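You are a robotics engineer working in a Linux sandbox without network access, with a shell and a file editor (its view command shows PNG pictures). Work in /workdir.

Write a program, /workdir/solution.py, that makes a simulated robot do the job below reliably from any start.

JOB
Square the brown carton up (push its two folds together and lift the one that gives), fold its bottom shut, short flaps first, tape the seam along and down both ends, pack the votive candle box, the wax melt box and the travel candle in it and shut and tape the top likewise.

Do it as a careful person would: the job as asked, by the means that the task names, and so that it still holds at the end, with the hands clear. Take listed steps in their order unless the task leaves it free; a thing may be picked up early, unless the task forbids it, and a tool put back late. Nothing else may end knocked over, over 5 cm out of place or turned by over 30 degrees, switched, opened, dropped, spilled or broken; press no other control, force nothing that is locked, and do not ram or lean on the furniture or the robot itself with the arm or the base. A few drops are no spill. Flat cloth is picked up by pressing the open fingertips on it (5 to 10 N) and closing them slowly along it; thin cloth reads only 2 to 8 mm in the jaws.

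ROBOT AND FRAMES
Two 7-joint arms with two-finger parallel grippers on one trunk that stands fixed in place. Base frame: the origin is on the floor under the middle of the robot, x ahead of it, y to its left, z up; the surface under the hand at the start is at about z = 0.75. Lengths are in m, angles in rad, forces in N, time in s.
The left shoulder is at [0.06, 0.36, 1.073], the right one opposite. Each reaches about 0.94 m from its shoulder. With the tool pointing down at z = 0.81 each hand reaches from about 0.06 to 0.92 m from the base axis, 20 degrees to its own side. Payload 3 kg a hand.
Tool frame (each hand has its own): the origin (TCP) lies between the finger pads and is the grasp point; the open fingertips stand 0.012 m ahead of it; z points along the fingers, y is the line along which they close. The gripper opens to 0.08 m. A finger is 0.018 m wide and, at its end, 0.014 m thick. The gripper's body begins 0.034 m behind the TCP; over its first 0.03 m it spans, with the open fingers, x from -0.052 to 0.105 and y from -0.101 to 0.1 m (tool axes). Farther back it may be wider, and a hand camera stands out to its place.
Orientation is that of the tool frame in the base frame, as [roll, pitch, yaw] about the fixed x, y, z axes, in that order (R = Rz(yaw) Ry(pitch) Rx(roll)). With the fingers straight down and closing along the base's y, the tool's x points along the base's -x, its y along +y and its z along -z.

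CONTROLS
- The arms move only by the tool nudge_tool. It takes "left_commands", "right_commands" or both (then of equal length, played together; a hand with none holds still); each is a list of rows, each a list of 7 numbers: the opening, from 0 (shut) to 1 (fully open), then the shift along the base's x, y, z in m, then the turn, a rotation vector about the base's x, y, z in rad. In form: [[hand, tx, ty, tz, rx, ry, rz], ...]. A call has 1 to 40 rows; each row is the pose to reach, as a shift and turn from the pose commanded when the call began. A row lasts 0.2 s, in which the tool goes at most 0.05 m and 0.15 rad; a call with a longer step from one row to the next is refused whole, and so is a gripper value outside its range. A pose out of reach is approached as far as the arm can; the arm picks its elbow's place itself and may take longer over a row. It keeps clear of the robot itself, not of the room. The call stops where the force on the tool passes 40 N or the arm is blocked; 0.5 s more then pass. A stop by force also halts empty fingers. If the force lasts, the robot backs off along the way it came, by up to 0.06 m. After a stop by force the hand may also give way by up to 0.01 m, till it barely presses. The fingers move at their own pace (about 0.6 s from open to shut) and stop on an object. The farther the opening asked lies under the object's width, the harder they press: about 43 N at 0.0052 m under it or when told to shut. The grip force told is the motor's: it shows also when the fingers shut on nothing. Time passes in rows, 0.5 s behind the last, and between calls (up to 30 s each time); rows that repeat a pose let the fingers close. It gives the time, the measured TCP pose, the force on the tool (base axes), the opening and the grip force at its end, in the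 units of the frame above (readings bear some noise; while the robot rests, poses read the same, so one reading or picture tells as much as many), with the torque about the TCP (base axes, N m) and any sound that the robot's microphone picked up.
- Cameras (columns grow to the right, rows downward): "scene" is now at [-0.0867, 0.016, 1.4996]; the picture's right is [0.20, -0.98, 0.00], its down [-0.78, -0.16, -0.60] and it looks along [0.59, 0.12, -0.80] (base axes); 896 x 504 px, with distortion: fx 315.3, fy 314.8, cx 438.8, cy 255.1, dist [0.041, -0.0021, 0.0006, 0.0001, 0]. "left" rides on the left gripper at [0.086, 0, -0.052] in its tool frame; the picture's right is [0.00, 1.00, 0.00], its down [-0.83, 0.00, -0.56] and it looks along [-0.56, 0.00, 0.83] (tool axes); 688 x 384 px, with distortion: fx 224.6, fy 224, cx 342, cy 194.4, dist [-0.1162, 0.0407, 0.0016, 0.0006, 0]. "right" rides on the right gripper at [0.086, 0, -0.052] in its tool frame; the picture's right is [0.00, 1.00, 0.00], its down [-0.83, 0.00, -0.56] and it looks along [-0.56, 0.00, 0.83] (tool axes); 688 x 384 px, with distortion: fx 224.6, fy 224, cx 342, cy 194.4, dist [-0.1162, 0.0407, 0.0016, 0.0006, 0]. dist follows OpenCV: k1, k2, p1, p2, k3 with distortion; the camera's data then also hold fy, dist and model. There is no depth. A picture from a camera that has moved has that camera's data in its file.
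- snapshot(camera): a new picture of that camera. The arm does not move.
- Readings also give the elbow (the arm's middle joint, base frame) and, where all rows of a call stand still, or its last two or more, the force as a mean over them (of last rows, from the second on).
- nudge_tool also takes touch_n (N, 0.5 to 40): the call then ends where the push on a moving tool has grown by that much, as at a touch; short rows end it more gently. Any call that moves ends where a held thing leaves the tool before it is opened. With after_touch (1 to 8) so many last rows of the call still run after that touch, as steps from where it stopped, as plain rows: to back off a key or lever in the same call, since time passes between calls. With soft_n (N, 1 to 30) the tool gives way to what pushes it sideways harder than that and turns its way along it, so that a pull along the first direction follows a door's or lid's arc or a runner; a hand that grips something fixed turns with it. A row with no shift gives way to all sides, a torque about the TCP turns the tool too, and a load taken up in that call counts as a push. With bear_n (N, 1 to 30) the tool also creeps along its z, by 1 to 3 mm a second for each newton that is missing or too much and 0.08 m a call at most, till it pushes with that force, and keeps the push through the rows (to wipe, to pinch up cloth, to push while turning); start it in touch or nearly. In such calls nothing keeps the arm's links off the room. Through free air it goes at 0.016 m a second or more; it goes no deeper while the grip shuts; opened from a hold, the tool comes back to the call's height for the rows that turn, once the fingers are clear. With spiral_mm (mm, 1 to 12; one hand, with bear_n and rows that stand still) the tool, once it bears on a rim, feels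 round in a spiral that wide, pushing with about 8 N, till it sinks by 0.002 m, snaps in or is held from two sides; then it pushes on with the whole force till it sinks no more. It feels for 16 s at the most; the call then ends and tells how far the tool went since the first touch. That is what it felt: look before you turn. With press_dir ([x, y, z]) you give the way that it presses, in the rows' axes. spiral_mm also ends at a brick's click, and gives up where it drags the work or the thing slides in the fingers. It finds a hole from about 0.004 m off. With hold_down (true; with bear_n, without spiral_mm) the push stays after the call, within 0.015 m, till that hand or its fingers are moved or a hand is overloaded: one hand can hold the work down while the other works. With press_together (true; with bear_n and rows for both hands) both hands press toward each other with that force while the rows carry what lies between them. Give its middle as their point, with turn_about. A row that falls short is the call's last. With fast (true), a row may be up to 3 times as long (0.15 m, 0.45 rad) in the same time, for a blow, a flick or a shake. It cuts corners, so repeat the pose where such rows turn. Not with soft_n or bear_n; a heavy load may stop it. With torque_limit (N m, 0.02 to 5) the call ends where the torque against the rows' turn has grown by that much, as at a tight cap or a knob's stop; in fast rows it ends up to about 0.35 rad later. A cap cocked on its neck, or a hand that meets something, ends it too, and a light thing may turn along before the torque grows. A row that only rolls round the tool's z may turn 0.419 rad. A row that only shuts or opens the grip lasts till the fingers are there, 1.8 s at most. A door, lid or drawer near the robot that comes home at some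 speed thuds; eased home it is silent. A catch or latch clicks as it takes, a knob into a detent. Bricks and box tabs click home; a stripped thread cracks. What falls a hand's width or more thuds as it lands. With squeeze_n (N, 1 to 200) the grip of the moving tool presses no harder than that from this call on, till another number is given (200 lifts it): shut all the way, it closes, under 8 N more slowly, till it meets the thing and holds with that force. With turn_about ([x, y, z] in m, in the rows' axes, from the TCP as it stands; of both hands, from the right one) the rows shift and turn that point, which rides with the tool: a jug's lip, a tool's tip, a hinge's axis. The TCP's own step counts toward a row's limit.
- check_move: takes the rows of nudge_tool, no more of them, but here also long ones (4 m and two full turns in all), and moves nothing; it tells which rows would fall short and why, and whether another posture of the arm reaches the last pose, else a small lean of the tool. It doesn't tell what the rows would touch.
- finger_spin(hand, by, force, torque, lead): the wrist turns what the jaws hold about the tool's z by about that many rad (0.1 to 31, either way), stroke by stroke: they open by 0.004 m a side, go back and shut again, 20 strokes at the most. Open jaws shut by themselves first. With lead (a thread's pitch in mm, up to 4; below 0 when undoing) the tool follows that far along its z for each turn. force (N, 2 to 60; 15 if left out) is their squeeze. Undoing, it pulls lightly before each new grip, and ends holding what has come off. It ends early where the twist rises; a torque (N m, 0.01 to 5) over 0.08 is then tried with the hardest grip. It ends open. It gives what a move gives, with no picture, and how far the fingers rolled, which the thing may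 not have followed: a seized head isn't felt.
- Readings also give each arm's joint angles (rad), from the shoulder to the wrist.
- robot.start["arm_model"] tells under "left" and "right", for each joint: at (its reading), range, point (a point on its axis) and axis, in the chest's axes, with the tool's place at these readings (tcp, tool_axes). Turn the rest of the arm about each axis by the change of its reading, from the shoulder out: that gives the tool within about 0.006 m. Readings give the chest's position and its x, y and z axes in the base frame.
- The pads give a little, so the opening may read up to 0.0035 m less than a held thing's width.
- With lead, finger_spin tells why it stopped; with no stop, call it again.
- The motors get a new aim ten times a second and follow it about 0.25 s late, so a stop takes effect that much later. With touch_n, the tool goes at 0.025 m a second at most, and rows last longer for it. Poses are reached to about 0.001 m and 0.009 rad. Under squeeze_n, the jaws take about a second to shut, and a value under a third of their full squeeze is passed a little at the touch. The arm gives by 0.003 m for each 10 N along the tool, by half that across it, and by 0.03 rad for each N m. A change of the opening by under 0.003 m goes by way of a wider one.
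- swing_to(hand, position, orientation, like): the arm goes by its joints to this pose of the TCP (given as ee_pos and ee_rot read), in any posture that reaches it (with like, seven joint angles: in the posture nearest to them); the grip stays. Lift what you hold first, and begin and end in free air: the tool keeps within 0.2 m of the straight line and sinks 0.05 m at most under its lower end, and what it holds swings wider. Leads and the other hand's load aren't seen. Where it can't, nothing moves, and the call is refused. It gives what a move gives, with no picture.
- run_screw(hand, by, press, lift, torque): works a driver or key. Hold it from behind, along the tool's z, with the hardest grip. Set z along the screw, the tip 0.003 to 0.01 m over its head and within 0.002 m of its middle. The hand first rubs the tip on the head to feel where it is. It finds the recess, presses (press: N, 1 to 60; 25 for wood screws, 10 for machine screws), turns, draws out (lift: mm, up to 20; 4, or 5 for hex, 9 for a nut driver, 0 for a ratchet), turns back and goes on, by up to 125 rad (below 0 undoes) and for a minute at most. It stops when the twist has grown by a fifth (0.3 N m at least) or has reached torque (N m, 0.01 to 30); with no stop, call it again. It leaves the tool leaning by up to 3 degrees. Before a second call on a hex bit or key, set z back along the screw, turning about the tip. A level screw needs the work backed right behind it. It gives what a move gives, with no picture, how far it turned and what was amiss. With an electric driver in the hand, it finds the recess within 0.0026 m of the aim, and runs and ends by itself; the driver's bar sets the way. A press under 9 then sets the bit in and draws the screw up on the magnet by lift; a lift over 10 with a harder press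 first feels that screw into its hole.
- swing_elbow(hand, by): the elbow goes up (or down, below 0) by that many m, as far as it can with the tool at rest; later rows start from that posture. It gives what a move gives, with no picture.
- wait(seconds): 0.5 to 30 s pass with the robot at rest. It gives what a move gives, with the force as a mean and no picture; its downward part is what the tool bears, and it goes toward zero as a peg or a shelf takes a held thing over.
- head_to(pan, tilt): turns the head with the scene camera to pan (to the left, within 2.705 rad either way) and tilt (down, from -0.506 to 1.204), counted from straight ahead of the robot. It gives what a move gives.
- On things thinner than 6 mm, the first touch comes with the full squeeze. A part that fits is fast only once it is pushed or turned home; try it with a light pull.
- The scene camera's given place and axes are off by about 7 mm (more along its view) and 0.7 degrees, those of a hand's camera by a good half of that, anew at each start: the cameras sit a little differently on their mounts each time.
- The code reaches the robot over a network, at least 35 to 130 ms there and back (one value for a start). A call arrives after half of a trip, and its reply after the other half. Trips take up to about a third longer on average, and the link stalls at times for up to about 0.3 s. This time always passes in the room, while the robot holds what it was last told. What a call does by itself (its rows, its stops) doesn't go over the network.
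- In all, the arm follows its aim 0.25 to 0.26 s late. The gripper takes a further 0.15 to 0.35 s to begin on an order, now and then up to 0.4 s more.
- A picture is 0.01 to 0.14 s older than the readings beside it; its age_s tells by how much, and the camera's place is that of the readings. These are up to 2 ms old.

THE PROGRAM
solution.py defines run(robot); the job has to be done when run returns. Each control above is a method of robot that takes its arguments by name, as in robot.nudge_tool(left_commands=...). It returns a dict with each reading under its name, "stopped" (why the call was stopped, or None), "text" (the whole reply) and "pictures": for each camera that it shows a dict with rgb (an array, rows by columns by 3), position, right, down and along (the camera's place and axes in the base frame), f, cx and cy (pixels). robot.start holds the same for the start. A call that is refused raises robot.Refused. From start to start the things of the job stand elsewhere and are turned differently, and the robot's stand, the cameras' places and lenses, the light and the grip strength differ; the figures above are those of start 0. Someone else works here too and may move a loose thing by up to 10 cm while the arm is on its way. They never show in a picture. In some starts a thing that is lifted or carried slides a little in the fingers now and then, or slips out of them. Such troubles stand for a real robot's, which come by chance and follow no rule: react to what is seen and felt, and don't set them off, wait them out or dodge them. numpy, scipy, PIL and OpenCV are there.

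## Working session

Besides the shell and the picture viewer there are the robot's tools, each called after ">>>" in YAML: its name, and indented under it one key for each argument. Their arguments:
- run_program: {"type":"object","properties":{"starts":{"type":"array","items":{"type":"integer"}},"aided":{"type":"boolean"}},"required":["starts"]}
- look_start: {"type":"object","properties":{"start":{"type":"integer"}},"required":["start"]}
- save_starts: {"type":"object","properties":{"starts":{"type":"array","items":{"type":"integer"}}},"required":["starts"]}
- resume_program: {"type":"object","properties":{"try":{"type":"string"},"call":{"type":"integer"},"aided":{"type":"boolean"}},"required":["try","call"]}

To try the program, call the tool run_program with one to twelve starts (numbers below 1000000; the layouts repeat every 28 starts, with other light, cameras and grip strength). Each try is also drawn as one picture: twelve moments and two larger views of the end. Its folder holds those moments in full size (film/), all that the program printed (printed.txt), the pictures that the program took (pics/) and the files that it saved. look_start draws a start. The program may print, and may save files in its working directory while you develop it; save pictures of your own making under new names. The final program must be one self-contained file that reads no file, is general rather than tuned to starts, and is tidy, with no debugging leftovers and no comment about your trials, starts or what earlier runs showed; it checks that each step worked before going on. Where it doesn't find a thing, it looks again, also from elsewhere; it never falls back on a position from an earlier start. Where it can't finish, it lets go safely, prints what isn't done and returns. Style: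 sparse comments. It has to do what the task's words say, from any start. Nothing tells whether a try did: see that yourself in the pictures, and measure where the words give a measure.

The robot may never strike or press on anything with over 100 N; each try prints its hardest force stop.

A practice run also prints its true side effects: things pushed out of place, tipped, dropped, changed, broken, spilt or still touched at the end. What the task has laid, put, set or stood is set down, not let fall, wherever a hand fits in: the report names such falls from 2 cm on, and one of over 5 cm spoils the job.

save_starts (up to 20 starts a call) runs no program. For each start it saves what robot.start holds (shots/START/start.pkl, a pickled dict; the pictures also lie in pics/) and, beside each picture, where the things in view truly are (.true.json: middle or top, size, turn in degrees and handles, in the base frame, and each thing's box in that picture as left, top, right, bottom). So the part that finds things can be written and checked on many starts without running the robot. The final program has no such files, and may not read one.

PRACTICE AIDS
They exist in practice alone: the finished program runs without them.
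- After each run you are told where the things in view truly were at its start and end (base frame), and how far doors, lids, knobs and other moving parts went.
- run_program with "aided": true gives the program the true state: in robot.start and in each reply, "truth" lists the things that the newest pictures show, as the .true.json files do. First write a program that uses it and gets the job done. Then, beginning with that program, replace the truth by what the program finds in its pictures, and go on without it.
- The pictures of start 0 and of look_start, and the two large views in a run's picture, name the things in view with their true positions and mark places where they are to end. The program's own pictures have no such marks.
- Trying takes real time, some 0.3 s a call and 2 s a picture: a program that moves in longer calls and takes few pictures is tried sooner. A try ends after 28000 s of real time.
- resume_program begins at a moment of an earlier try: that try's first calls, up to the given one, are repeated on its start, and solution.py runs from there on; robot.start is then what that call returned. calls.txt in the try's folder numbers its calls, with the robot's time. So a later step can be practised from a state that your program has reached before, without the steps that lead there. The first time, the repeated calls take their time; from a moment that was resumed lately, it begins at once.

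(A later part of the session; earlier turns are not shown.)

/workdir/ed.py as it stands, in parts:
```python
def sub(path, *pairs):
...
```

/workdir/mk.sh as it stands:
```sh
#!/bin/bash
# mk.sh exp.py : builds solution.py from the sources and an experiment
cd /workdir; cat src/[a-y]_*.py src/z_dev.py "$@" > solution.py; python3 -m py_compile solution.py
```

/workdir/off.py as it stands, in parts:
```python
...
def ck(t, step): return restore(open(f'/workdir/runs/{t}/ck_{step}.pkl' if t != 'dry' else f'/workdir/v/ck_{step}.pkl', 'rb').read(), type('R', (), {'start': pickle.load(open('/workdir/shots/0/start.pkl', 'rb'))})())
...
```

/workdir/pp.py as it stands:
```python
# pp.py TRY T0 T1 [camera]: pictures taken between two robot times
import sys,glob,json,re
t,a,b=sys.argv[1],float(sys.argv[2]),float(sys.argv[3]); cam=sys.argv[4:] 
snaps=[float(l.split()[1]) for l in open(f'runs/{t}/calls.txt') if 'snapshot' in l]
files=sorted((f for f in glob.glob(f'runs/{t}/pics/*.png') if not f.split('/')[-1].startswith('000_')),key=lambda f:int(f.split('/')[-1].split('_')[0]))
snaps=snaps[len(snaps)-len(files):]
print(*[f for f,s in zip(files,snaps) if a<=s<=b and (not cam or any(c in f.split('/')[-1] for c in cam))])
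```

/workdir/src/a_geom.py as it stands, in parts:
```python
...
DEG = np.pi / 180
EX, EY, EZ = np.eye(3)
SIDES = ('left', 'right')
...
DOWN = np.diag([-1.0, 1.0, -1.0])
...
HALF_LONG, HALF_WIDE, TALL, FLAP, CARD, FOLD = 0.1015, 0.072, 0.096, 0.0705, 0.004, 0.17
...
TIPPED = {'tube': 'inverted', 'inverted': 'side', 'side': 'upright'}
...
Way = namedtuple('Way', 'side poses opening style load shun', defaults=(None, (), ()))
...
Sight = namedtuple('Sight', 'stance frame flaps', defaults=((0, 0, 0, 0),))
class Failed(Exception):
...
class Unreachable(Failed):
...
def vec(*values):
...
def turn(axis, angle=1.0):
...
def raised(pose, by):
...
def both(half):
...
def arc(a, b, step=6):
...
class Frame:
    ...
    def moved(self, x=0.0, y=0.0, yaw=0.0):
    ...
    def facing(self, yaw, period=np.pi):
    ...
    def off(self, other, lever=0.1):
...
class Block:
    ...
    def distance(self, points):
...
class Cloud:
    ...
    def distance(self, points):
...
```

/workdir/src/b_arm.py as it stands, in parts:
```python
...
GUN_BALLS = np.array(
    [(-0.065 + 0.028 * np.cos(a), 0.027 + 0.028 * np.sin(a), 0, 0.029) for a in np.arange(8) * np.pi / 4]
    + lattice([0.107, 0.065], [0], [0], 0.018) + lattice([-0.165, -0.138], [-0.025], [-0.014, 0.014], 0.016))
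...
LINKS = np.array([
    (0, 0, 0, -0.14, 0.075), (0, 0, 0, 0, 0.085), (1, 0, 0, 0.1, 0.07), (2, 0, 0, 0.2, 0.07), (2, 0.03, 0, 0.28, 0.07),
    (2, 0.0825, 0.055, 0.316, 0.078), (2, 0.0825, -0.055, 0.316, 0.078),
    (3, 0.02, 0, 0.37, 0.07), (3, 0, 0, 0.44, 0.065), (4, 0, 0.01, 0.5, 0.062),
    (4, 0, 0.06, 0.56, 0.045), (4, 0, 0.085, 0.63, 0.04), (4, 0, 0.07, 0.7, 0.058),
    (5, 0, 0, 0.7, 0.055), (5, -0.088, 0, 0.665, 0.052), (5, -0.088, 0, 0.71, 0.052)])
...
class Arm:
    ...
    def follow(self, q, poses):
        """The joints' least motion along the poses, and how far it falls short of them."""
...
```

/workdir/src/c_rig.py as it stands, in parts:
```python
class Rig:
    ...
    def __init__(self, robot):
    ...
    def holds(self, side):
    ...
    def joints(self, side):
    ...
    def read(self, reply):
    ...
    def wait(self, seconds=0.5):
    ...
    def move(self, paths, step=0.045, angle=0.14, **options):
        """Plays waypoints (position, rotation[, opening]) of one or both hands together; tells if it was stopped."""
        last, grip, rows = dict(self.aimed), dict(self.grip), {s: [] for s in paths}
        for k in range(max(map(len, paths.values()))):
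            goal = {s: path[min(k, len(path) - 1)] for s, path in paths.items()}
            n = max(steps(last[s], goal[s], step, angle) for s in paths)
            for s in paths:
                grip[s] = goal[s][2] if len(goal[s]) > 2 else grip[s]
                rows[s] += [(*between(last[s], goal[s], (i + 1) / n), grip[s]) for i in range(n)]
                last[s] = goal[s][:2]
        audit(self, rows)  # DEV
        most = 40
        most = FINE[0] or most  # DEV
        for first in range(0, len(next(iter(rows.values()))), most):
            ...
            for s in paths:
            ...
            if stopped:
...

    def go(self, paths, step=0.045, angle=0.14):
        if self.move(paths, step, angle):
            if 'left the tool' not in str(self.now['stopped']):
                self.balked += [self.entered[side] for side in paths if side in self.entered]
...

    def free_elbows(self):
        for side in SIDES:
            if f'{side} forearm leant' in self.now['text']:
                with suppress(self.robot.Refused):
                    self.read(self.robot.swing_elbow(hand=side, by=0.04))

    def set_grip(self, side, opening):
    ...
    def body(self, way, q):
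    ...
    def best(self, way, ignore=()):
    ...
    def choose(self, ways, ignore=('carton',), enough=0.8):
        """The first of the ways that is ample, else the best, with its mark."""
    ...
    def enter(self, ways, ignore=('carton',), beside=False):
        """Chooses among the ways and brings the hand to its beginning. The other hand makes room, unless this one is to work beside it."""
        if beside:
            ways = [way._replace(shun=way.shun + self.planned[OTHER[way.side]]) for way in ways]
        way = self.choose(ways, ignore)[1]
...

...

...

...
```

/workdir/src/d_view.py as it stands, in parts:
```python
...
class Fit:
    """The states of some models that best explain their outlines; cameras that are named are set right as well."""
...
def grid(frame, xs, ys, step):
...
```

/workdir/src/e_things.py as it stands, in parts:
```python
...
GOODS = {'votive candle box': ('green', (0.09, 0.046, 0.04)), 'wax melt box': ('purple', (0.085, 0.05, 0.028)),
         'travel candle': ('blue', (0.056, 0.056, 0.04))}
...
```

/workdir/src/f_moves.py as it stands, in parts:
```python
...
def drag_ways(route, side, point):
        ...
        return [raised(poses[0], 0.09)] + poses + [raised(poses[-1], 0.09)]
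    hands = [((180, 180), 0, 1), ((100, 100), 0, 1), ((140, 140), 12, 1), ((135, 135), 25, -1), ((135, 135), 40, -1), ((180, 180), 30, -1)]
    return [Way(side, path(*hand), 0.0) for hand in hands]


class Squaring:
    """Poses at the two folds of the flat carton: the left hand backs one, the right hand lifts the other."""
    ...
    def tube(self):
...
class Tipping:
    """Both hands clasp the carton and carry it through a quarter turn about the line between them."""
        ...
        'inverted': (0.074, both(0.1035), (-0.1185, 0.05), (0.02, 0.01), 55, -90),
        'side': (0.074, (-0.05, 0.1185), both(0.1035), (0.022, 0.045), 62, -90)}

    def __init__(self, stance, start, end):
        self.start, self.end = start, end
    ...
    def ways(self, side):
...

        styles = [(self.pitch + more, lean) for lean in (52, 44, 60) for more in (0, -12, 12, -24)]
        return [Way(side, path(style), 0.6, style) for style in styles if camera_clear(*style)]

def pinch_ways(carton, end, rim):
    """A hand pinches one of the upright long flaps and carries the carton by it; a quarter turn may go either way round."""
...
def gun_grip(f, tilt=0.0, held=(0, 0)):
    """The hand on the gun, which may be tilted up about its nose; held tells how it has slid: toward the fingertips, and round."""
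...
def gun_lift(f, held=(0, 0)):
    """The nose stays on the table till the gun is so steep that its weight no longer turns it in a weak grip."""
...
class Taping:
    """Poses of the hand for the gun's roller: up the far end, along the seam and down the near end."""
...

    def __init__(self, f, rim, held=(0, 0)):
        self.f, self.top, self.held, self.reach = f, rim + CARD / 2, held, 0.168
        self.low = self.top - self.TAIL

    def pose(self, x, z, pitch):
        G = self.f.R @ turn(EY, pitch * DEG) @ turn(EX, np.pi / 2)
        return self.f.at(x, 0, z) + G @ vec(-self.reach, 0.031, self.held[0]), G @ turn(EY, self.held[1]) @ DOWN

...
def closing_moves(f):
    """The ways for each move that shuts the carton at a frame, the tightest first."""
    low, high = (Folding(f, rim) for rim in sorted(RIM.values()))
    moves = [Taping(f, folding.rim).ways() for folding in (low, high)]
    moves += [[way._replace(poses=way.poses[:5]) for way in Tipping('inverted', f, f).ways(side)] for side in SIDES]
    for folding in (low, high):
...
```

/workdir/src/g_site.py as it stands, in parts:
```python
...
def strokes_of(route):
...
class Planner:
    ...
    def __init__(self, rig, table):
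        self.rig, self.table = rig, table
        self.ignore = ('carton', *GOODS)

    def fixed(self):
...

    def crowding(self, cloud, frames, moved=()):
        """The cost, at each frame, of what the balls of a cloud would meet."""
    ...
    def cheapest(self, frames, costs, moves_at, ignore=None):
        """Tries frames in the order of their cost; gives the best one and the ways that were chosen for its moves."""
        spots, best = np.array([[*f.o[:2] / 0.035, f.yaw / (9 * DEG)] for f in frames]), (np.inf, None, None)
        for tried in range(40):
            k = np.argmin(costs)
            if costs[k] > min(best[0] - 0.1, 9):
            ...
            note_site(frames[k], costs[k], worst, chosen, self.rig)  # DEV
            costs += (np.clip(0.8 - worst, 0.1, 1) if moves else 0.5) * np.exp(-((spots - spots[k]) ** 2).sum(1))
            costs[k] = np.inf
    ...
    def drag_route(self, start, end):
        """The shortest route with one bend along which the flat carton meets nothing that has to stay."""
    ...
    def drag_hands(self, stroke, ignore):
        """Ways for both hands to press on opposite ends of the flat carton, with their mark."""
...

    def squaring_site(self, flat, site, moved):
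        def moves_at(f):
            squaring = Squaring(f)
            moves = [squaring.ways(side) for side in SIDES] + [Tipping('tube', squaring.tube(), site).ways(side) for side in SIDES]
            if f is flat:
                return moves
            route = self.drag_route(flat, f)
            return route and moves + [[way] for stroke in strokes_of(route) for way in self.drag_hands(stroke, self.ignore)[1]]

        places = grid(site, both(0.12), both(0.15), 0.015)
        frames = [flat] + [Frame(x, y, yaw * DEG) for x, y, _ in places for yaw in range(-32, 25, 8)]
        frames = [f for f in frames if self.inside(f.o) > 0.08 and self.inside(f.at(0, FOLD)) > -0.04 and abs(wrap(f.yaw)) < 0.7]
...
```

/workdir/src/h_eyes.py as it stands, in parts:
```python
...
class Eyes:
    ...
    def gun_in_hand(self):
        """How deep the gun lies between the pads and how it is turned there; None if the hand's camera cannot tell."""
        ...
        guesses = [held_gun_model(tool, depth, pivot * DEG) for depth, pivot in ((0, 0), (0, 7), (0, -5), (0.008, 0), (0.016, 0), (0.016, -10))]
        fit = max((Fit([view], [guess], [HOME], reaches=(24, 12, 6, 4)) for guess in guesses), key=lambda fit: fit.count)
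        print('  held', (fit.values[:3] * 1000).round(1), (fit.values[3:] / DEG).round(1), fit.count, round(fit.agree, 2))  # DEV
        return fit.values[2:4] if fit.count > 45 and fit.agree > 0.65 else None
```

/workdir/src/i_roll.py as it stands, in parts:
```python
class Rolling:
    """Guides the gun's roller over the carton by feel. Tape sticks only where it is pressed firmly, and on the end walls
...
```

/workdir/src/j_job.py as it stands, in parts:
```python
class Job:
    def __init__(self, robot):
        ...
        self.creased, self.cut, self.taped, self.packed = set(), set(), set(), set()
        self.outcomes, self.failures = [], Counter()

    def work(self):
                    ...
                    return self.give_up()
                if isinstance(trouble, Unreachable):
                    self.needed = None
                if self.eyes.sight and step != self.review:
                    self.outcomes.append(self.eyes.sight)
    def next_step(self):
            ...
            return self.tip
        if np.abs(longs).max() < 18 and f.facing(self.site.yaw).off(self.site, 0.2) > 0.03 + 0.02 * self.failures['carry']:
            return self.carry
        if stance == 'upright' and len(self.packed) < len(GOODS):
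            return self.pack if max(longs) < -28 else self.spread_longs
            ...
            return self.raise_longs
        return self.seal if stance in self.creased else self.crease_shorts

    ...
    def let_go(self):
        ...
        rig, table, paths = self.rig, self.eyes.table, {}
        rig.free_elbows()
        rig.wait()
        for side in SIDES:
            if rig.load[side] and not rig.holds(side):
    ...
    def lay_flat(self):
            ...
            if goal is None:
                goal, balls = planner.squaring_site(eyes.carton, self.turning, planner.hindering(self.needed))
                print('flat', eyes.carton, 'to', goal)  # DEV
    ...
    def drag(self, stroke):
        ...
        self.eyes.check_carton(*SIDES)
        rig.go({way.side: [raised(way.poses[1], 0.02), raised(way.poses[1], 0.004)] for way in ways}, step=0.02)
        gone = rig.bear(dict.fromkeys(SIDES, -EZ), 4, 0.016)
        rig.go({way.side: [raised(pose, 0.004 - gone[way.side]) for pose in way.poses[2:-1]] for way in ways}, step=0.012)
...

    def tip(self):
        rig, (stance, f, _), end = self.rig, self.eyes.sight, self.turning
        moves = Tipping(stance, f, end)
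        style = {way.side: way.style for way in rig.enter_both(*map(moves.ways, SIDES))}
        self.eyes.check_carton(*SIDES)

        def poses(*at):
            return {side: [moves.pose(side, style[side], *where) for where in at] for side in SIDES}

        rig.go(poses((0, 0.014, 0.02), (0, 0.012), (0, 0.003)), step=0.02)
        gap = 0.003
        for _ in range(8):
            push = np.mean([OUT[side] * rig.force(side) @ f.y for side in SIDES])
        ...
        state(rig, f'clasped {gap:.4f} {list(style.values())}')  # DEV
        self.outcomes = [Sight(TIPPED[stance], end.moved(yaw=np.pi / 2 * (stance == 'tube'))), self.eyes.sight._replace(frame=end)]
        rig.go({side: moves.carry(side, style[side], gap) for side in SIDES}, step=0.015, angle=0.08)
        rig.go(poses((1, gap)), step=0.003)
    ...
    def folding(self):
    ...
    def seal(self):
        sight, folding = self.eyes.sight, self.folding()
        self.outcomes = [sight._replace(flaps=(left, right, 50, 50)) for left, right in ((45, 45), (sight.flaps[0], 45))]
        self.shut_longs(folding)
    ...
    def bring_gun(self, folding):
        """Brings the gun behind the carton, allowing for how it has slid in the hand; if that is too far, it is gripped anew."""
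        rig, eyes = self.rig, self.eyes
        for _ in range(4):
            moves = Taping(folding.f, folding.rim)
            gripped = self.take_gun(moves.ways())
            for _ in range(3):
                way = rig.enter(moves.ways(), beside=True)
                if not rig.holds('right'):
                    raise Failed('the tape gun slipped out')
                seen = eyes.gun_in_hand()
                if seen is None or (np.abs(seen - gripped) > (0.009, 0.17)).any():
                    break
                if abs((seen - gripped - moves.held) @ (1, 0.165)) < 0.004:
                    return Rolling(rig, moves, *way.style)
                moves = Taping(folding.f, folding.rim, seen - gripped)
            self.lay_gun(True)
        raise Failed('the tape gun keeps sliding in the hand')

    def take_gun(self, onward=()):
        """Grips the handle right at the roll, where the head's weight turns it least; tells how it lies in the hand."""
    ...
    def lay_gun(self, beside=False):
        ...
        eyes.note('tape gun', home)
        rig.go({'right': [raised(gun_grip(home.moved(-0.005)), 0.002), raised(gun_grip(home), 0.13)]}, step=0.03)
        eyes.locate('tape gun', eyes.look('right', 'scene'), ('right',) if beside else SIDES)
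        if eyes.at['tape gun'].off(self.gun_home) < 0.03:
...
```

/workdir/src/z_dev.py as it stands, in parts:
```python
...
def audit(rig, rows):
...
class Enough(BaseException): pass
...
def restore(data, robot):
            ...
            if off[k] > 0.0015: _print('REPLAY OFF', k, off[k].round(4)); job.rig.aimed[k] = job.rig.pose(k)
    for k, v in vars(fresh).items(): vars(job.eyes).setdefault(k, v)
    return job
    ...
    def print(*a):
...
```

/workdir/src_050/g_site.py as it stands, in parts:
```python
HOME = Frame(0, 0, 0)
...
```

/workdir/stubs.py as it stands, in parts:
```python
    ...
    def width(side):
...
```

```bash
cd /workdir && cp -r src src_072 && cat > /tmp/e1.py <<'E'
from ed import sub
sub('c_rig.py',
("""        audit(self, rows)  # DEV
""", """        self.spare_walls(rows)
        audit(self, rows)  # DEV
"""),
("""    def go(self, paths, step=0.045, angle=0.14):
        if self.move(paths, step, angle):
""", """    def go(self, paths, step=0.045, angle=0.14, **options):
        if self.move(paths, step, angle, **options):
"""),
("""    def free_elbows(self):
        for side in SIDES:
            if f'{side} forearm leant' in self.now['text']:
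                with suppress(self.robot.Refused):
                    self.read(self.robot.swing_elbow(hand=side, by=0.04))
""", """    def spare_walls(self, paths):
        \"\"\"The arms pick their elbows' places themselves; one that leans on something, or would meet a wall, is raised.\"\"\"
        for side in [side for side in paths if f'{side} forearm leant' in self.now['text'] or self.wall_gap(side, paths[side]) < -0.005]:
            print('  ELBOW', round(self.now['t']), side, self.wall_gap(side, paths[side]).round(3), self.joints(side).round(2))  # DEV
            with suppress(self.robot.Refused):
                self.read(self.robot.swing_elbow(hand=side, by=0.05))
            print('   then', self.wall_gap(side, paths[side]).round(3), self.joints(side).round(2))  # DEV

    def wall_gap(self, side, poses):
        at, radius = self.arm[side].body(self.arm[side].follow(self.joints(side)[None], poses)[0][0])
        return min([np.float64(1)] + [(block.distance(at) - radius)[:, :len(LINKS)].min() for block in self.room.get('walls', [])])
"""),
("""        if beside:
            ways = [way._replace(shun""", """        self.spare_walls({side: [self.aimed[side]] for side in SIDES})
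        if beside:
            ways = [way._replace(shun"""))
sub('f_moves.py',
("((135, 135), 40, -1)", "((135, 135), 35, -1)"),
("""        'side': (0.074, (-0.05, 0.1185), both(0.1035), (0.022, 0.045), 62, -90)}
""", """        'side': (0.074, (-0.05, 0.1185), both(0.1035), (0.022, 0.045), 62, -90)}
    LEANS = (52, 44, 60)
"""),
("for lean in (52, 44, 60) for more", "for lean in self.LEANS for more"),
("""def pinch_ways(""", """class Shifting(Tipping):
    \"\"\"Both hands clasp the carton and move it as it stands.\"\"\"

    KINDS = {'inverted': (0.074, both(0.1035), (-0.1185, 0.05), (0, 0.025), 0, 0),
             'upright': (0.074, both(0.1035), both(0.05), (0, 0.025), 0, 0)}
    LEANS = (60, 52)


def pinch_ways("""),
("""    def __init__(self, f, rim, held=(0, 0)):
        self.f, self.top, self.held, self.reach = f, rim + CARD / 2, held, 0.168
""", """    def __init__(self, f, rim):
        self.f, self.top, self.reach = f, rim + CARD / 2, 0.168
"""),
("G @ vec(-self.reach, 0.031, self.held[0]), G @ turn(EY, self.held[1]) @ DOWN", "G @ vec(-self.reach, 0.031, 0), G @ DOWN"),
("""    moves = [Taping(f, folding.rim).ways() for folding in (low, high)]
""", """    skewed = f.moved(yaw=-3 * DEG)  # standing on its flaps, the carton yields to the right under the hands
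    moves = [Taping(f, low.rim).ways(), Taping(skewed, high.rim).ways(), Taping(f, high.rim).ways()]
"""))
sub('g_site.py',
("""        self.ignore = ('carton', *GOODS)
""", """        self.ignore, self.spurned = ('carton', *GOODS), []
"""),
("""    def crowding(self""", """    def cramped(self, f):
        return any(self.rig.choose(ways, enough=0.1)[0] < 0.1 for ways in closing_moves(f))

    def landing(self, tube, ends):
        \"\"\"The first of the ends to which both hands can tip the tube with ease, else the best.\"\"\"
        def mark(end):
            return min(0.4, *(self.rig.choose(Tipping('tube', tube, end).ways(side), self.ignore, 0.4)[0] for side in SIDES))
        return ends[0] if len(set(ends)) == 1 else max(ends, key=mark)

    def crowding(self"""),
("""        spots, best = np.array([[*f.o[:2] / 0.035, f.yaw / (9 * DEG)] for f in frames]), (np.inf, None, None)
        for tried in range(40):
""", """        spots, best = np.array([[*f.o[:2], f.yaw] for f in frames]), (np.inf, None, None)

        def near(f):
            return np.exp(-(((spots - [*f.o[:2], f.yaw]) / (0.035, 0.035, 9 * DEG)) ** 2).sum(1))

        costs += 0.5 * sum(map(near, self.spurned))
        for _ in range(40):
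"""),
("* np.exp(-((spots - spots[k]) ** 2).sum(1))", "* near(frames[k])"),
("""    def squaring_site(self, flat, site, moved):
        def moves_at(f):
            squaring = Squaring(f)
            moves = [squaring.ways(side) for side in SIDES] + [Tipping('tube', squaring.tube(), site).ways(side) for side in SIDES]
            if f is flat:
                return moves
            route = self.drag_route(flat, f)
            return route and moves + [[way] for stroke in strokes_of(route) for way in self.drag_hands(stroke, self.ignore)[1]]

        places = grid(site, both(0.12), both(0.15), 0.015)
""", """    def squaring_site(self, flat, ends, moved):
        def moves_from(f, route):
            squaring = Squaring(f)
            yield from map(squaring.ways, SIDES)
            yield from map(Tipping('tube', squaring.tube(), self.landing(squaring.tube(), ends)).ways, SIDES)
            for stroke in strokes_of(route) if route else ():
                yield from ([way] for way in self.drag_hands(stroke, self.ignore)[1])

        def moves_at(f):
            route = None if f is flat else self.drag_route(flat, f)
            return moves_from(f, route) if route or f is flat else None

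        site = ends[0]
        places = grid(site, both(0.12), both(0.15), 0.015)
"""))
sub('h_eyes.py',
("""        fit = max((Fit([view], [guess], [HOME], reaches=(24, 12, 6, 4)) for guess in guesses), key=lambda fit: fit.count)
""", """        fits = [Fit([view], [guess], [HOME], reaches=(24, 12, 6, 4)) for guess in guesses]
        fit = max(fits, key=lambda fit: fit.count * (1.3 if fit is fits[0] else 1))
"""))
sub('j_job.py',
("""        self.outcomes, self.failures = [], Counter()
""", """        self.outcomes, self.failures, self.shifted = [], Counter(), False
"""),
("""                if isinstance(trouble, Unreachable):
                    self.needed = None
""", """                if isinstance(trouble, Unreachable) and self.needed is not None:
                    self.needed = None
                    self.planner.spurned += [self.site, self.turning] * (self.failures[step.__name__] > 1)
"""),
("""        if np.abs(longs).max() < 18 and f.facing(self.site.yaw).off(self.site, 0.2) > 0.03 + 0.02 * self.failures['carry']:
            return self.carry
""", """        off = f.facing(self.site.yaw).off(self.site, 0.2)
        if np.abs(longs).max() < 18 and not self.packed and off > 0.03 + 0.02 * self.failures['carry']:
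            return self.carry
"""),
("""        return self.seal if stance in self.creased""", """        if not self.shifted and off > (0.008 if self.failures['seal'] else 0.03) and self.planner.cramped(f):
            return self.shift
        return self.seal if stance in self.creased"""),
("""        rig.free_elbows()
        rig.wait()
""", """        rig.spare_walls({side: [rig.aimed[side]] for side in SIDES})
        rig.wait()
"""),
("planner.squaring_site(eyes.carton, self.turning, planner", "planner.squaring_site(eyes.carton, (self.turning, self.site), planner"),
("""        rig.go({way.side: [raised(way.poses[1], 0.02), raised(way.poses[1], 0.004)] for way in ways}, step=0.02)
""", """        rig.go({way.side: [raised(way.poses[1], 0.004)] for way in ways}, step=0.005, touch_n=15)
"""),
("""    def tip(self):
        rig, (stance, f, _), end = self.rig, self.eyes.sight, self.turning
        moves = Tipping(stance, f, end)
        style =""", """    def tip(self):
        stance, f, _ = sight = self.eyes.sight
        end = self.planner.landing(f, (self.turning, self.site)) if stance == 'tube' else self.turning
        self.clasp(Tipping(stance, f, end), [Sight(TIPPED[stance], end.moved(yaw=np.pi / 2 * (stance == 'tube'))), sight._replace(frame=end)])

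    def shift(self):
        sight, self.shifted = self.eyes.sight, True
        self.clasp(Shifting(sight.stance, sight.frame, self.site), [sight._replace(frame=self.site)])

    def clasp(self, moves, outcomes):
        rig, f = self.rig, moves.start
        style ="""),
("""        self.outcomes = [Sight(TIPPED[stance], end.moved(yaw=np.pi / 2 * (stance == 'tube'))), self.eyes.sight._replace(frame=end)]
""", """        self.outcomes = outcomes
"""),
("""        sight, folding = self.eyes.sight, self.folding()
        self.outcomes = [sight._replace(flaps=(left""", """        sight, folding, self.shifted = self.eyes.sight, self.folding(), False
        self.outcomes = [sight._replace(flaps=(left"""),
("""        \"\"\"Brings the gun behind the carton, allowing for how it has slid in the hand; if that is too far, it is gripped anew.\"\"\"
        rig, eyes = self.rig, self.eyes
        for _ in range(4):
            moves = Taping(folding.f, folding.rim)
            gripped = self.take_gun(moves.ways())
            for _ in range(3):
                way = rig.enter(moves.ways(), beside=True)
                if not rig.holds('right'):
                    raise Failed('the tape gun slipped out')
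                seen = eyes.gun_in_hand()
                if seen is None or (np.abs(seen - gripped) > (0.009, 0.17)).any():
                    break
                if abs((seen - gripped - moves.held) @ (1, 0.165)) < 0.004:
                    return Rolling(rig, moves, *way.style)
                moves = Taping(folding.f, folding.rim, seen - gripped)
            self.lay_gun(True)
""", """        \"\"\"Brings the gun behind the carton; if it has slid in the hand on the way, it is gripped anew.\"\"\"
        rig, moves = self.rig, Taping(folding.f, folding.rim)
        if rig.choose(moves.ways(), enough=0)[0] < 0:
            raise Unreachable('the tape gun cannot be led over the carton')
        for _ in range(5):
            gripped = self.take_gun(moves.ways())
            way = rig.enter(moves.ways(), beside=True)
            if not rig.holds('right'):
                raise Failed('the tape gun slipped out')
            seen = self.eyes.gun_in_hand()
            if seen is not None and (np.abs([[1, 0], [0, 1], [1, moves.reach]] @ (seen - gripped)) < (0.007, 7 * DEG, 0.011)).all():
                return Rolling(rig, moves, *way.style)
            self.lay_gun(True)
"""),
("""        seen = eyes.gun_in_hand()
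        held = (0, 0) if seen is None else (max(0, seen[0]), seen[1])
        ways = [Way('right', [gun_lift(home, held)[-1], raised(gun_grip(home), 0.03)], 0.0, home, [GUN_BALLS]) for home in homes]
        home = rig.enter(ways, (), beside).style
        rig.move({'right': [raised(gun_grip(home, tilt, held), 0.005) for tilt in arc(33, 0)]}, 0.005, 0.06, touch_n=10)
""", """        ways = [Way('right', [raised(gun_lift(home)[-1], 0.03), raised(gun_grip(home), 0.03)], 0.0, home, [GUN_BALLS]) for home in homes]
        home = rig.enter(ways, (), beside).style
        seen = eyes.gun_in_hand()
        held = (0, 0) if seen is None else (max(0, seen[0]), seen[1])
        rig.move({'right': [raised(gun_grip(home, tilt, held), 0.005) for tilt in arc(33, 0)]}, 0.005, 0.06, touch_n=10)
"""),
("""raised(gun_grip(home), 0.13)]}, step=0.03)
        eyes.locate""", """raised(gun_grip(home), 0.13)]}, step=0.005, touch_n=15)
        eyes.locate"""))
E
python /tmp/e1.py && python - <<'E'
from ed import sub
sub('z_dev.py', ("""    for k, v in vars(fresh).items()""", """    vars(job).setdefault('shifted', False)
    if job.planner: vars(job.planner).setdefault('spurned', [])
    for k, v in vars(fresh).items()"""))
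E
./mk.sh; grep -n "swept(\[ways\[1" src/g_site.py; cat dry.py | head -60; cat dryall.sh
```

```text
124:        cloud = thinned(np.vstack([swept([ways[1 if ways[0].load else 0] for ways in moves]), STANDING]))
"""The whole job on the kinematic stand-in, with vision and forces stubbed: finds planning faults."""
import off, sim, io, contextlib, os
from sim import *
from t4 import scene
G = vars(off)
def dry(n):
    rig, table, flat, at = scene(n); job = Job(rig.robot); job.rig = rig; rig.robot = K = Kin(rig); job.eyes = eyes = Eyes(rig)
    at['tape gun'] = at['tape gun'].moved(0.007); rig.room['tape gun'] = blocks_of('tape gun', at['tape gun'])
    eyes.table, eyes.at = table, at; eyes.note_carton(Sight('flat', flat))
    eyes.survey = lambda: eyes.look_at(Frame(min(flat.o[0], 0.6), np.clip(flat.o[1], -0.3, 0.15), 0))
    eyes.look = lambda *a: []
    eyes.locate = lambda *a, **k: 0.0
    eyes.check_carton = lambda *a: None
    eyes.gun_in_hand = lambda: np.zeros(2)
    eyes.see_shut = lambda g: eyes.note_carton(g[0], [0, *np.multiply(g[0].flaps, DEG)])
    G['tape_shade'] = lambda *a: 1.0
    eyes.view = lambda side: type('V', (), {'shows': lambda s, c, p: np.ones(len(p))})()
    def see_carton(guesses, misses=0):
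        rig.room['carton'] = [carton_block(g) for g in guesses]; eyes.look_at(guesses[0].frame); eyes.note_carton(guesses[0], [0, *np.multiply(guesses[0].flaps, DEG)] * (guesses[0].stance != 'flat'))
    eyes.see_carton = see_carton
    exec(open('stubs.py').read(), G, locals())
    times = []
    def checkpoint(job, name): K.log.append(f' {name}:'); print('==', name); times.append((name, time.time()))
    def note_end(job):
        import traceback; print('  FAILED', *[f'{f.name}:{f.lineno}' for f in traceback.extract_tb(sys.exc_info()[2])][1:])
        if not os.path.exists(f'/workdir/v/ck_{n}.pkl'):
            fr = G['_freeze'](job, {})
            for o in (fr['rig'], fr['eyes']): [o.pop(k) for k, v in list(o.items()) if callable(v)]
            pickle.dump((0, fr), open(f'/workdir/v/ck_{n}.pkl', 'wb'))
    if os.path.exists(f'/workdir/v/ck_{n}.pkl'): os.remove(f'/workdir/v/ck_{n}.pkl')
    G.update(checkpoint=checkpoint, note_end=note_end, VERBOSE=bool(os.environ.get('V')))
    class Tee(io.StringIO):
        live = open(f'/workdir/v/live_{n}.txt', 'w'); t0 = time.time()
        def write(s, x):
            s.live.write(x.replace('\n', f' [{time.time() - s.t0:.0f}]\n')); s.live.flush(); return super().write(x)
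    out = Tee()
    with contextlib.redirect_stdout(out): job.work()
    for l in out.getvalue().split('\n'):
        if l.startswith('=='): name = l[3:]
        if l.startswith(('  ', 'site', 'flat', 'park', 'Trouble')) and not l.startswith(('  packed', '  tail', '  tape')): print(f'   {name}', l[:150])
    print('   undone', job.undone(), 'swings', ''.join(K.log).count('S'), [(a[0], round(b[1] - a[1])) for a, b in zip(times, times[1:]) if b[1] - a[1] > 25])
    return job
if __name__ == '__main__':
    for n in map(int, sys.argv[1:]):
        t = time.time(); print('layout', n, flush=True); dry(n); print(f'   {time.time() - t:.0f}s', flush=True)
#!/bin/bash
cd /workdir; printf '%s\n' "$@" | OMP_NUM_THREADS=1 xargs -P2 -I{} sh -c 'timeout 900 python3 dry.py {} > v/dry_{}.txt 2>&1'
for n in "$@"; do grep -v "plan site\|square flat" v/dry_$n.txt | cut -c1-150 | tr -s ' '; done
```

```bash
cd /workdir && (./dryall.sh 13 27 0 10 3 22 19 20 21 23 > v/dryA.txt 2>&1 &) ; ./rs.sh 072_start55 18plan tip
```

```text
call 200
```

>>> resume_program:
  try: "072_start55"
  call: 200
  aided: true

```text
start 55: the program ran to its end; ended at 645 s after 186 calls; force stops 2, the hardest at 45 N; side effects: none; picture: runs/074_start55/film.png
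truly, at the start (base frame, m): votive candle box middle [0.429, 0.472, 0.77], turned 140.0 degrees; brown carton inside top [0.412, 0.229, 0.823], turned -124.0 degrees; wax melt box middle [0.321, 0.411, 0.764], turned 66.0 degrees; travel candle middle [0.536, 0.458, 0.77], turned -53.0 degrees; carton leaflet middle [0.695, 0.122, 0.883], turned -93.0 degrees; brown carton front top flap middle [0.516, 0.158, 0.752], turned to 0.0 degrees (shut 90.0, open 0.0); brown carton left top flap middle [0.53, 0.185, 0.758], turned to 0.0 degrees (shut 90.0, open 0.0); brown carton back top flap middle [0.438, 0.042, 0.761], turned to 0.0 degrees (shut 90.0, open 0.0); red tape gun middle [0.554, -0.2, 0.779], turned 5.0 degrees; brown carton left wall middle [0.464, 0.23, 0.758], turned to 2.0 degrees (shut 90.0, open 0.0); brown carton left bottom flap middle [0.398, 0.275, 0.758], turned to 0.0 degrees (shut 90.0, open 0.0); brown carton back wall middle [0.368, 0.089, 0.761], turned to 178.0 degrees (shut 90.0, open 0.0); brown carton front bottom flap middle [0.378, 0.252, 0.752], turned to 0.0 degrees (shut 90.0, open 0.0); brown carton back bottom flap middle [0.299, 0.136, 0.761], turned to 0.0 degrees (shut 90.0, open 0.0)
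truly, at the end (base frame, m): brown carton middle [0.393, 0.117, 0.869], turned -176.0 degrees; votive candle box middle [0.429, 0.472, 0.77], turned 140.0 degrees; brown carton inside top [0.398, 0.045, 0.911], turned -176.0 degrees; wax melt box middle [0.321, 0.411, 0.764], turned 66.0 degrees; travel candle middle [0.536, 0.458, 0.77], turned -53.0 degrees; brown carton right bottom flap middle [0.329, 0.039, 0.913], turned to 89.9 degrees (shut 90.0, open 0.0); brown carton right wall middle [0.294, 0.038, 0.869], turned to 87.6 degrees (shut 90.0, open 0.0); brown carton back bottom flap middle [0.395, 0.009, 0.917], turned to 90.1 degrees (shut 90.0, open 0.0); brown carton front bottom flap middle [0.395, 0.081, 0.917], turned to 90.2 degrees (shut 90.0, open 0.0); brown carton back wall middle [0.398, -0.027, 0.869], turned to 92.4 degrees (shut 90.0, open 0.0); brown carton right top flap middle [0.294, 0.038, 0.789], turned to 0.0 degrees (shut 90.0, open 0.0); brown carton left bottom flap middle [0.461, 0.051, 0.913], turned to 89.9 degrees (shut 90.0, open 0.0); brown carton back top flap middle [0.398, -0.026, 0.785], turned to 1.0 degrees (shut 90.0, open 0.0); brown carton front top flap middle [0.393, 0.116, 0.785], turned to 1.8 degrees (shut 90.0, open 0.0)
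truly, parts that move: brown carton front top flap turns from 90 (shut) to 0 (open) degrees: 0 at the start, -0.2 to 2.8 on the way, 1.8 at the end; brown carton left top flap turns from 90 (shut) to 0 (open) degrees: 0 at the start, 0 to 0 on the way, 0 at the end; brown carton back top flap turns from 90 (shut) to 0 (open) degrees: 0 at the start, -0.8 to 1.6 on the way, 1 at the end; brown carton left wall turns from 90 (shut) to 0 (open) degrees: 2 at the start, 2 to 135.1 on the way, 87.6 at the end; brown carton left bottom flap turns from 90 (shut) to 0 (open) degrees: 0 at the start, 0 to 106.2 on the way, 89.9 at the end; brown carton back wall turns from 90 (shut) to 0 (open) degrees: 178 at the start, 45 to 178 on the way, 92.4 at the end; brown carton front bottom flap turns from 90 (shut) to 0 (open) degrees: 0 at the start, -1.3 to 90.4 on the way, 90.2 at the end; brown carton back bottom flap turns from 90 (shut) to 0 (open) degrees: 0 at the start, -1.8 to 90.4 on the way, 90.1 at the end
REPLAY OFF right 0.0763
UNDONE packing the votive candle box, packing the wax melt box, packing the travel candle, shutting and taping the top
```

```bash
cd /workdir && cut -c1-170 runs/074_start55/log.txt; cat v/dryA.txt
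```

```text
== 18plan call 200 t 362
site (0.3900, 0.0400, 3.0) turning (0.4699, 0.0442, 3.0)
== 19shift call 200 t 362
  vacant 0.003
410 clasped -0.0040 [(12, 60), (0, 60)] L 1,8,-1 R -2,-8,2 Bf52 Bk52 Bl88 Br88 sq88 @1,-1,-0.3
415 set down L -1,8,1 R 1,-9,5 Bf52 Bk52 Bl88 Br88 sq88 @-8,-36,10.8
== 20review call 218 t 417
429 SEE inverted (0.3886, 0.0395, 2.6) err -1,-1,0.1 v 2 53 53 54 45 [inve n266 a0.89 f0.50] Bf52 Bk52 Bl88 Br88 sq88
429 SEE tape (0.5758, -0.2251, 22.6) err  [tape n100 a0.92 f0.72]
== 21seal call 225 t 429
436 right 45 L 0,1,-1 R 0,-1,0 Bf52 Bk56 Bl88 Br88 sq88 @1,1,-0.1
443 right shut L 0,0,0 R -2,0,12 B= Bf52 sq89 @0,5,0.2
448 left 62 L 0,1,1 R -1,1,13 B= Bf64 sq89 @0,4,0.2
455 seam held L -4,1,17 R -1,0,0 B= sq88 @2,6,-0.4
    (0.3900, 0.0455, 2.4) [0.0007 0.0012 0.0055] [ 2. 90. 90. 90. 90.]
    (0.3874, 0.0459, 2.6) [0.0034 0.0012 0.0058] [ 0. 45. 45. 50. 50.]
    (0.3870, 0.0457, 2.5) [0.0034 0.0012 0.0056] [ 0. 53. 46. 50. 50.]
455 SEE inverted (0.3900, 0.0455, 2.4) err -1,1,2.4 v 2 90 90 90 90 [shut n111 a0.96 f0.49; shut n93 a0.85 f0.47; shut n91 a0.85 f0.45] B= sq88
460 SEE tape (0.5774, -0.2219, 23.0) err 2,1,0.0 [tape n197 a0.96 f0.91]
  held [ 0.5 -0.8 -2. ] [0.8 0.5] 64 0.9
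474 gun 0.0217 31.1 L -4,-1,18 R 0,0,-4 B= @1,-1,-2.4
  LOW 474 right 0.22 [0.1 0.7 2.1 2.5 1.7 0.5 5.9]
  held [-0.7  0.7 -0.8] [1.  0.4] 64 0.75
516 top [0.0948 0.179 ] rips 4 91 43 reach 0.1684 L -2,-1,20 R 1,-1,5 B= @2,-0,-2.4
585 near wall [-0.1094  0.113 ] rips 18 L 2,-1,8 R -2,1,-3 B= @5,-1,-0.4
  TEXT 588 ['heard: snap']
592 cut 53 L 0,0,9 R 0,0,-4 B= @5,-1,-0.4
== 22lay_gun call 360 t 593
  held [ 8.  -2.5 -2.3] [-11.2   0.7] 30 0.7
625 SEE tape (0.5806, -0.2206, 23.2) err 2,2,0.2 [tape n203 a0.98 f0.94]
== 23review call 374 t 625
632 SEE inverted (0.3951, 0.0450, 4.2) err -0,-0,0.3 v 2 88 90 90 90 [inve n264 a0.86 f0.48; inve n228 a0.87 f0.43; inve n231 a0.87 f0.43] B= sq88
  tail [ 0.5  0.4  0.4  0.4  0.4  0.4  0.3  0.4  0.5  0.4  0.2 -0.   0.   0.   0. ]
  tail [ 0.6  0.6  0.6  0.6  0.6  0.7  0.6  0.6  0.7  0.7  0.3  0.  -0.  -0.  -0.1]
  tape [1.26 1.14 1.08 1.14 1.2  1.26 1.26] [0.44 0.36 0.63 0.62]
== 24tip call 386 t 645
== 25end call 386 t 645
layout 13
 square park travel candle (0.9343, -0.1608, 5.2) (0.7929, -0.1763, 5.2)
 tip Trouble in tip: the hands did not meet the carton
 tip FAILED tip:2007 clasp:2030
 tip Trouble in tip: the hands did not meet the carton
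 tip FAILED tip:2007 clasp:2030
 tip Trouble in tip: the hands did not meet the carton
 tip FAILED tip:2007 clasp:2030
 tip Trouble in tip: the hands did not meet the carton
 tip FAILED tip:2007 clasp:2030
 tip Trouble in tip: the hands did not meet the carton
 tip FAILED tip:2007 clasp:2030
 tip Trouble in tip: the hands did not meet the carton
 tip FAILED tip:2007 clasp:2030
 undone ['shutting and taping the bottom', 'packing the votive candle box', 'packing the wax melt box', 'packing the travel candle', 'shutting and t
 133s
layout 27
 survey AUDIT 1 left limit 0.30 agility 0.53 ['walls -0.019']
 tip Trouble in tip: the hands did not meet the carton
 tip FAILED tip:2007 clasp:2030
 tip Trouble in tip: the hands did not meet the carton
 tip FAILED tip:2007 clasp:2030
 tip Trouble in tip: the hands did not meet the carton
 tip FAILED tip:2007 clasp:2030
 tip Trouble in tip: the hands did not meet the carton
 tip FAILED tip:2007 clasp:2030
 tip Trouble in tip: the hands did not meet the carton
 tip FAILED tip:2007 clasp:2030
 tip Trouble in tip: the hands did not meet the carton
 tip FAILED tip:2007 clasp:2030
 undone ['shutting and taping the bottom', 'packing the votive candle box', 'packing the wax melt box', 'packing the travel candle', 'shutting and t
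 73s
layout 0
 square LOW 15 right 0.32 [ 1.2 1.1 2.7 0.6 2. 1.3 -0. ]
 tip Trouble in tip: the hands did not meet the carton
 tip FAILED tip:2007 clasp:2030
 tip Trouble in tip: the hands did not meet the carton
 tip FAILED tip:2007 clasp:2030
 tip Trouble in tip: the hands did not meet the carton
 tip FAILED tip:2007 clasp:2030
 tip Trouble in tip: the hands did not meet the carton
 tip FAILED tip:2007 clasp:2030
 tip Trouble in tip: the hands did not meet the carton
 tip FAILED tip:2007 clasp:2030
 tip Trouble in tip: the hands did not meet the carton
 tip FAILED tip:2007 clasp:2030
 undone ['shutting and taping the bottom', 'packing the votive candle box', 'packing the wax melt box', 'packing the travel candle', 'shutting and t
 49s
layout 10
 square park votive candle box (0.4805, 0.4755, 93.8) (0.5180, 0.4750, 93.8)
 square LOW 17 right 0.31 [ 2.7 1.8 2.7 1.2 2. 1.3 -1. ]
 tip Trouble in tip: the hands did not meet the carton
 tip FAILED tip:2007 clasp:2030
 tip Trouble in tip: the hands did not meet the carton
 tip FAILED tip:2007 clasp:2030
 tip Trouble in tip: the hands did not meet the carton
 tip FAILED tip:2007 clasp:2030
 tip Trouble in tip: the hands did not meet the carton
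 tip FAILED tip:2007 clasp:2030
 tip Trouble in tip: the hands did not meet the carton
 tip FAILED tip:2007 clasp:2030
 tip Trouble in tip: the hands did not meet the carton
 tip FAILED tip:2007 clasp:2030
 undone ['shutting and taping the bottom', 'packing the votive candle box', 'packing the wax melt box', 'packing the travel candle', 'shutting and t
 70s
layout 3
 square park votive candle box (0.6893, -0.0836, 48.8) (0.7386, -0.0405, 134.7)
 tip Trouble in tip: the hands did not meet the carton
 tip FAILED tip:2007 clasp:2030
 tip Trouble in tip: the hands did not meet the carton
 tip FAILED tip:2007 clasp:2030
 tip Trouble in tip: the hands did not meet the carton
 tip FAILED tip:2007 clasp:2030
 tip Trouble in tip: the hands did not meet the carton
 tip FAILED tip:2007 clasp:2030
 tip Trouble in tip: the hands did not meet the carton
 tip FAILED tip:2007 clasp:2030
 tip Trouble in tip: the hands did not meet the carton
 tip FAILED tip:2007 clasp:2030
 undone ['shutting and taping the bottom', 'packing the votive candle box', 'packing the wax melt box', 'packing the travel candle', 'shutting and t
 127s
layout 22
 square park votive candle box (0.7834, -0.1361, 22.8) (0.7861, -0.1448, -45.9)
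 square park wax melt box (0.7088, -0.0862, 42.1) (0.3992, -0.4351, -46.1)
 square LOW 24 left -0.12 [ 1.4 -0.1 2.7 14.2 2. 1.4 100. ]
 tip Trouble in tip: the hands did not meet the carton
 tip FAILED tip:2007 clasp:2030
 tip Trouble in tip: the hands did not meet the carton
 tip FAILED tip:2007 clasp:2030
 tip Trouble in tip: the hands did not meet the carton
 tip FAILED tip:2007 clasp:2030
 tip Trouble in tip: the hands did not meet the carton
 tip FAILED tip:2007 clasp:2030
 tip Trouble in tip: the hands did not meet the carton
 tip FAILED tip:2007 clasp:2030
 tip Trouble in tip: the hands did not meet the carton
 tip FAILED tip:2007 clasp:2030
 undone ['shutting and taping the bottom', 'packing the votive candle box', 'packing the wax melt box', 'packing the travel candle', 'shutting and t
 93s
layout 19
 tip Trouble in tip: the hands did not meet the carton
 tip FAILED tip:2007 clasp:2030
 tip Trouble in tip: the hands did not meet the carton
 tip FAILED tip:2007 clasp:2030
 tip Trouble in tip: the hands did not meet the carton
 tip FAILED tip:2007 clasp:2030
 tip Trouble in tip: the hands did not meet the carton
 tip FAILED tip:2007 clasp:2030
 tip Trouble in tip: the hands did not meet the carton
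 tip FAILED tip:2007 clasp:2030
 tip Trouble in tip: the hands did not meet the carton
 tip FAILED tip:2007 clasp:2030
 undone ['shutting and taping the bottom', 'packing the votive candle box', 'packing the wax melt box', 'packing the travel candle', 'shutting and t
 33s
layout 20
 square LOW 5 right 0.18 [ 2.5 1.3 2.7 3.4 2. 1.4 -4.7]
 tip Trouble in tip: the hands did not meet the carton
 tip FAILED tip:2007 clasp:2030
 tip Trouble in tip: the hands did not meet the carton
 tip FAILED tip:2007 clasp:2030
 tip Trouble in tip: the hands did not meet the carton
 tip FAILED tip:2007 clasp:2030
 tip Trouble in tip: the hands did not meet the carton
 tip FAILED tip:2007 clasp:2030
 tip Trouble in tip: the hands did not meet the carton
 tip FAILED tip:2007 clasp:2030
 tip Trouble in tip: the hands did not meet the carton
 tip FAILED tip:2007 clasp:2030
 undone ['shutting and taping the bottom', 'packing the votive candle box', 'packing the wax melt box', 'packing the travel candle', 'shutting and t
 71s
layout 21
 square park wax melt box (0.4221, 0.3328, 15.8) (0.4030, 0.3600, 15.8)
 tip Trouble in tip: the hands did not meet the carton
 tip FAILED tip:2007 clasp:2030
 tip Trouble in tip: the hands did not meet the carton
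 tip FAILED tip:2007 clasp:2030
 tip Trouble in tip: the hands did not meet the carton
 tip FAILED tip:2007 clasp:2030
 tip Trouble in tip: the hands did not meet the carton
 tip FAILED tip:2007 clasp:2030
 tip Trouble in tip: the hands did not meet the carton
 tip FAILED tip:2007 clasp:2030
 tip Trouble in tip: the hands did not meet the carton
 tip FAILED tip:2007 clasp:2030
 undone ['shutting and taping the bottom', 'packing the votive candle box', 'packing the wax melt box', 'packing the travel candle', 'shutting and t
 41s
layout 23
 square LOW 13 right 0.28 [ 1.4 1.7 2.7 0.8 2. 0.9 -0.8]
 tip Trouble in tip: the hands did not meet the carton
 tip FAILED tip:2007 clasp:2030
 tip Trouble in tip: the hands did not meet the carton
 tip FAILED tip:2007 clasp:2030
 tip Trouble in tip: the hands did not meet the carton
 tip FAILED tip:2007 clasp:2030
 tip Trouble in tip: the hands did not meet the carton
 tip FAILED tip:2007 clasp:2030
 tip Trouble in tip: the hands did not meet the carton
 tip FAILED tip:2007 clasp:2030
 tip Trouble in tip: the hands did not meet the carton
 tip FAILED tip:2007 clasp:2030
 undone ['shutting and taping the bottom', 'packing the votive candle box', 'packing the wax melt box', 'packing the travel candle', 'shutting and t
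 68s
```

```bash
cd /workdir && grep -n "tip" stubs.py sim.py | head; sed -i "s/'tip'/'clasp'/g" stubs.py sim.py; (./dryall.sh 13 27 0 10 3 22 19 20 21 23 > v/dryA.txt 2>&1 &); python sheet.py v/a.png 2 0.8 $(python pp.py 074_start55 593 615 right); python - <<'E'
from off import *
for t in sorted(glob.glob('runs/07[24]_*')):
    print(t[5:], [ (round(ck(t[5:],f.split('ck_')[1][:-4]).rig.width('right')*1000,1), ck(t[5:],f.split('ck_')[1][:-4]).rig.now['right_grip_force']) for f in glob.glob(t+'/ck_*lay_gun.pkl')][:3])
E
```

```text
stubs.py:12:        return OUT[side] * 8 * f.f_locals['f'].y if f.f_code.co_name == 'tip' else EZ * 10 * (f.f_code.co_name == 'shut_longs')
072_start35 [(25.8, 30.2), (21.9, 29.8), (25.9, 30.4)]
072_start36 [(22.3, 40.1), (22.0, 40.0)]
072_start40 [(24.9, 29.9), (22.7, 29.8)]
072_start41 []
072_start43 [(22.5, 32.5), (25.4, 32.1), (21.7, 32.4)]
072_start44 [(25.6, 31.4), (22.6, 30.8)]
072_start45 [(27.4, 21.7), (27.5, 21.8)]
072_start50 [(22.1, 42.0), (21.8, 42.0), (22.0, 41.9)]
072_start52 [(26.0, 26.8), (26.3, 27.0)]
072_start53 [(25.8, 30.4), (25.8, 29.8)]
072_start54 [(22.2, 41.1), (22.7, 40.9)]
072_start55 [(21.8, 31.2), (22.2, 31.0), (21.8, 31.1)]
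074_start55 [(26.2, 31.2)]
```

View /workdir/v/a.png

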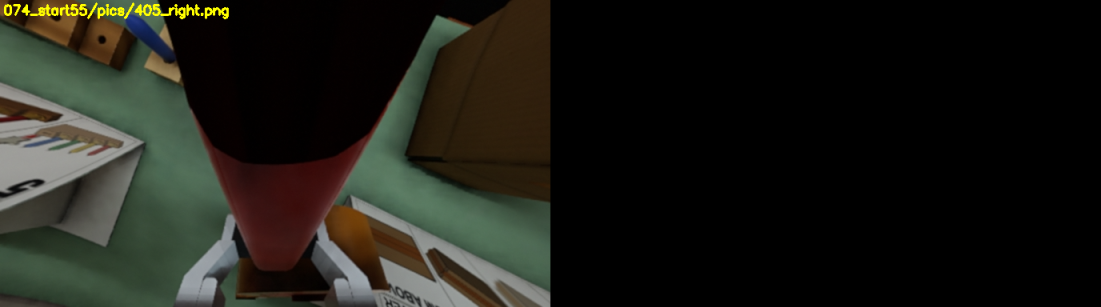

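```bash
cd /workdir && ./rs.sh 072_start45 17spread_longs pack,pack
```

```text
call 359
```

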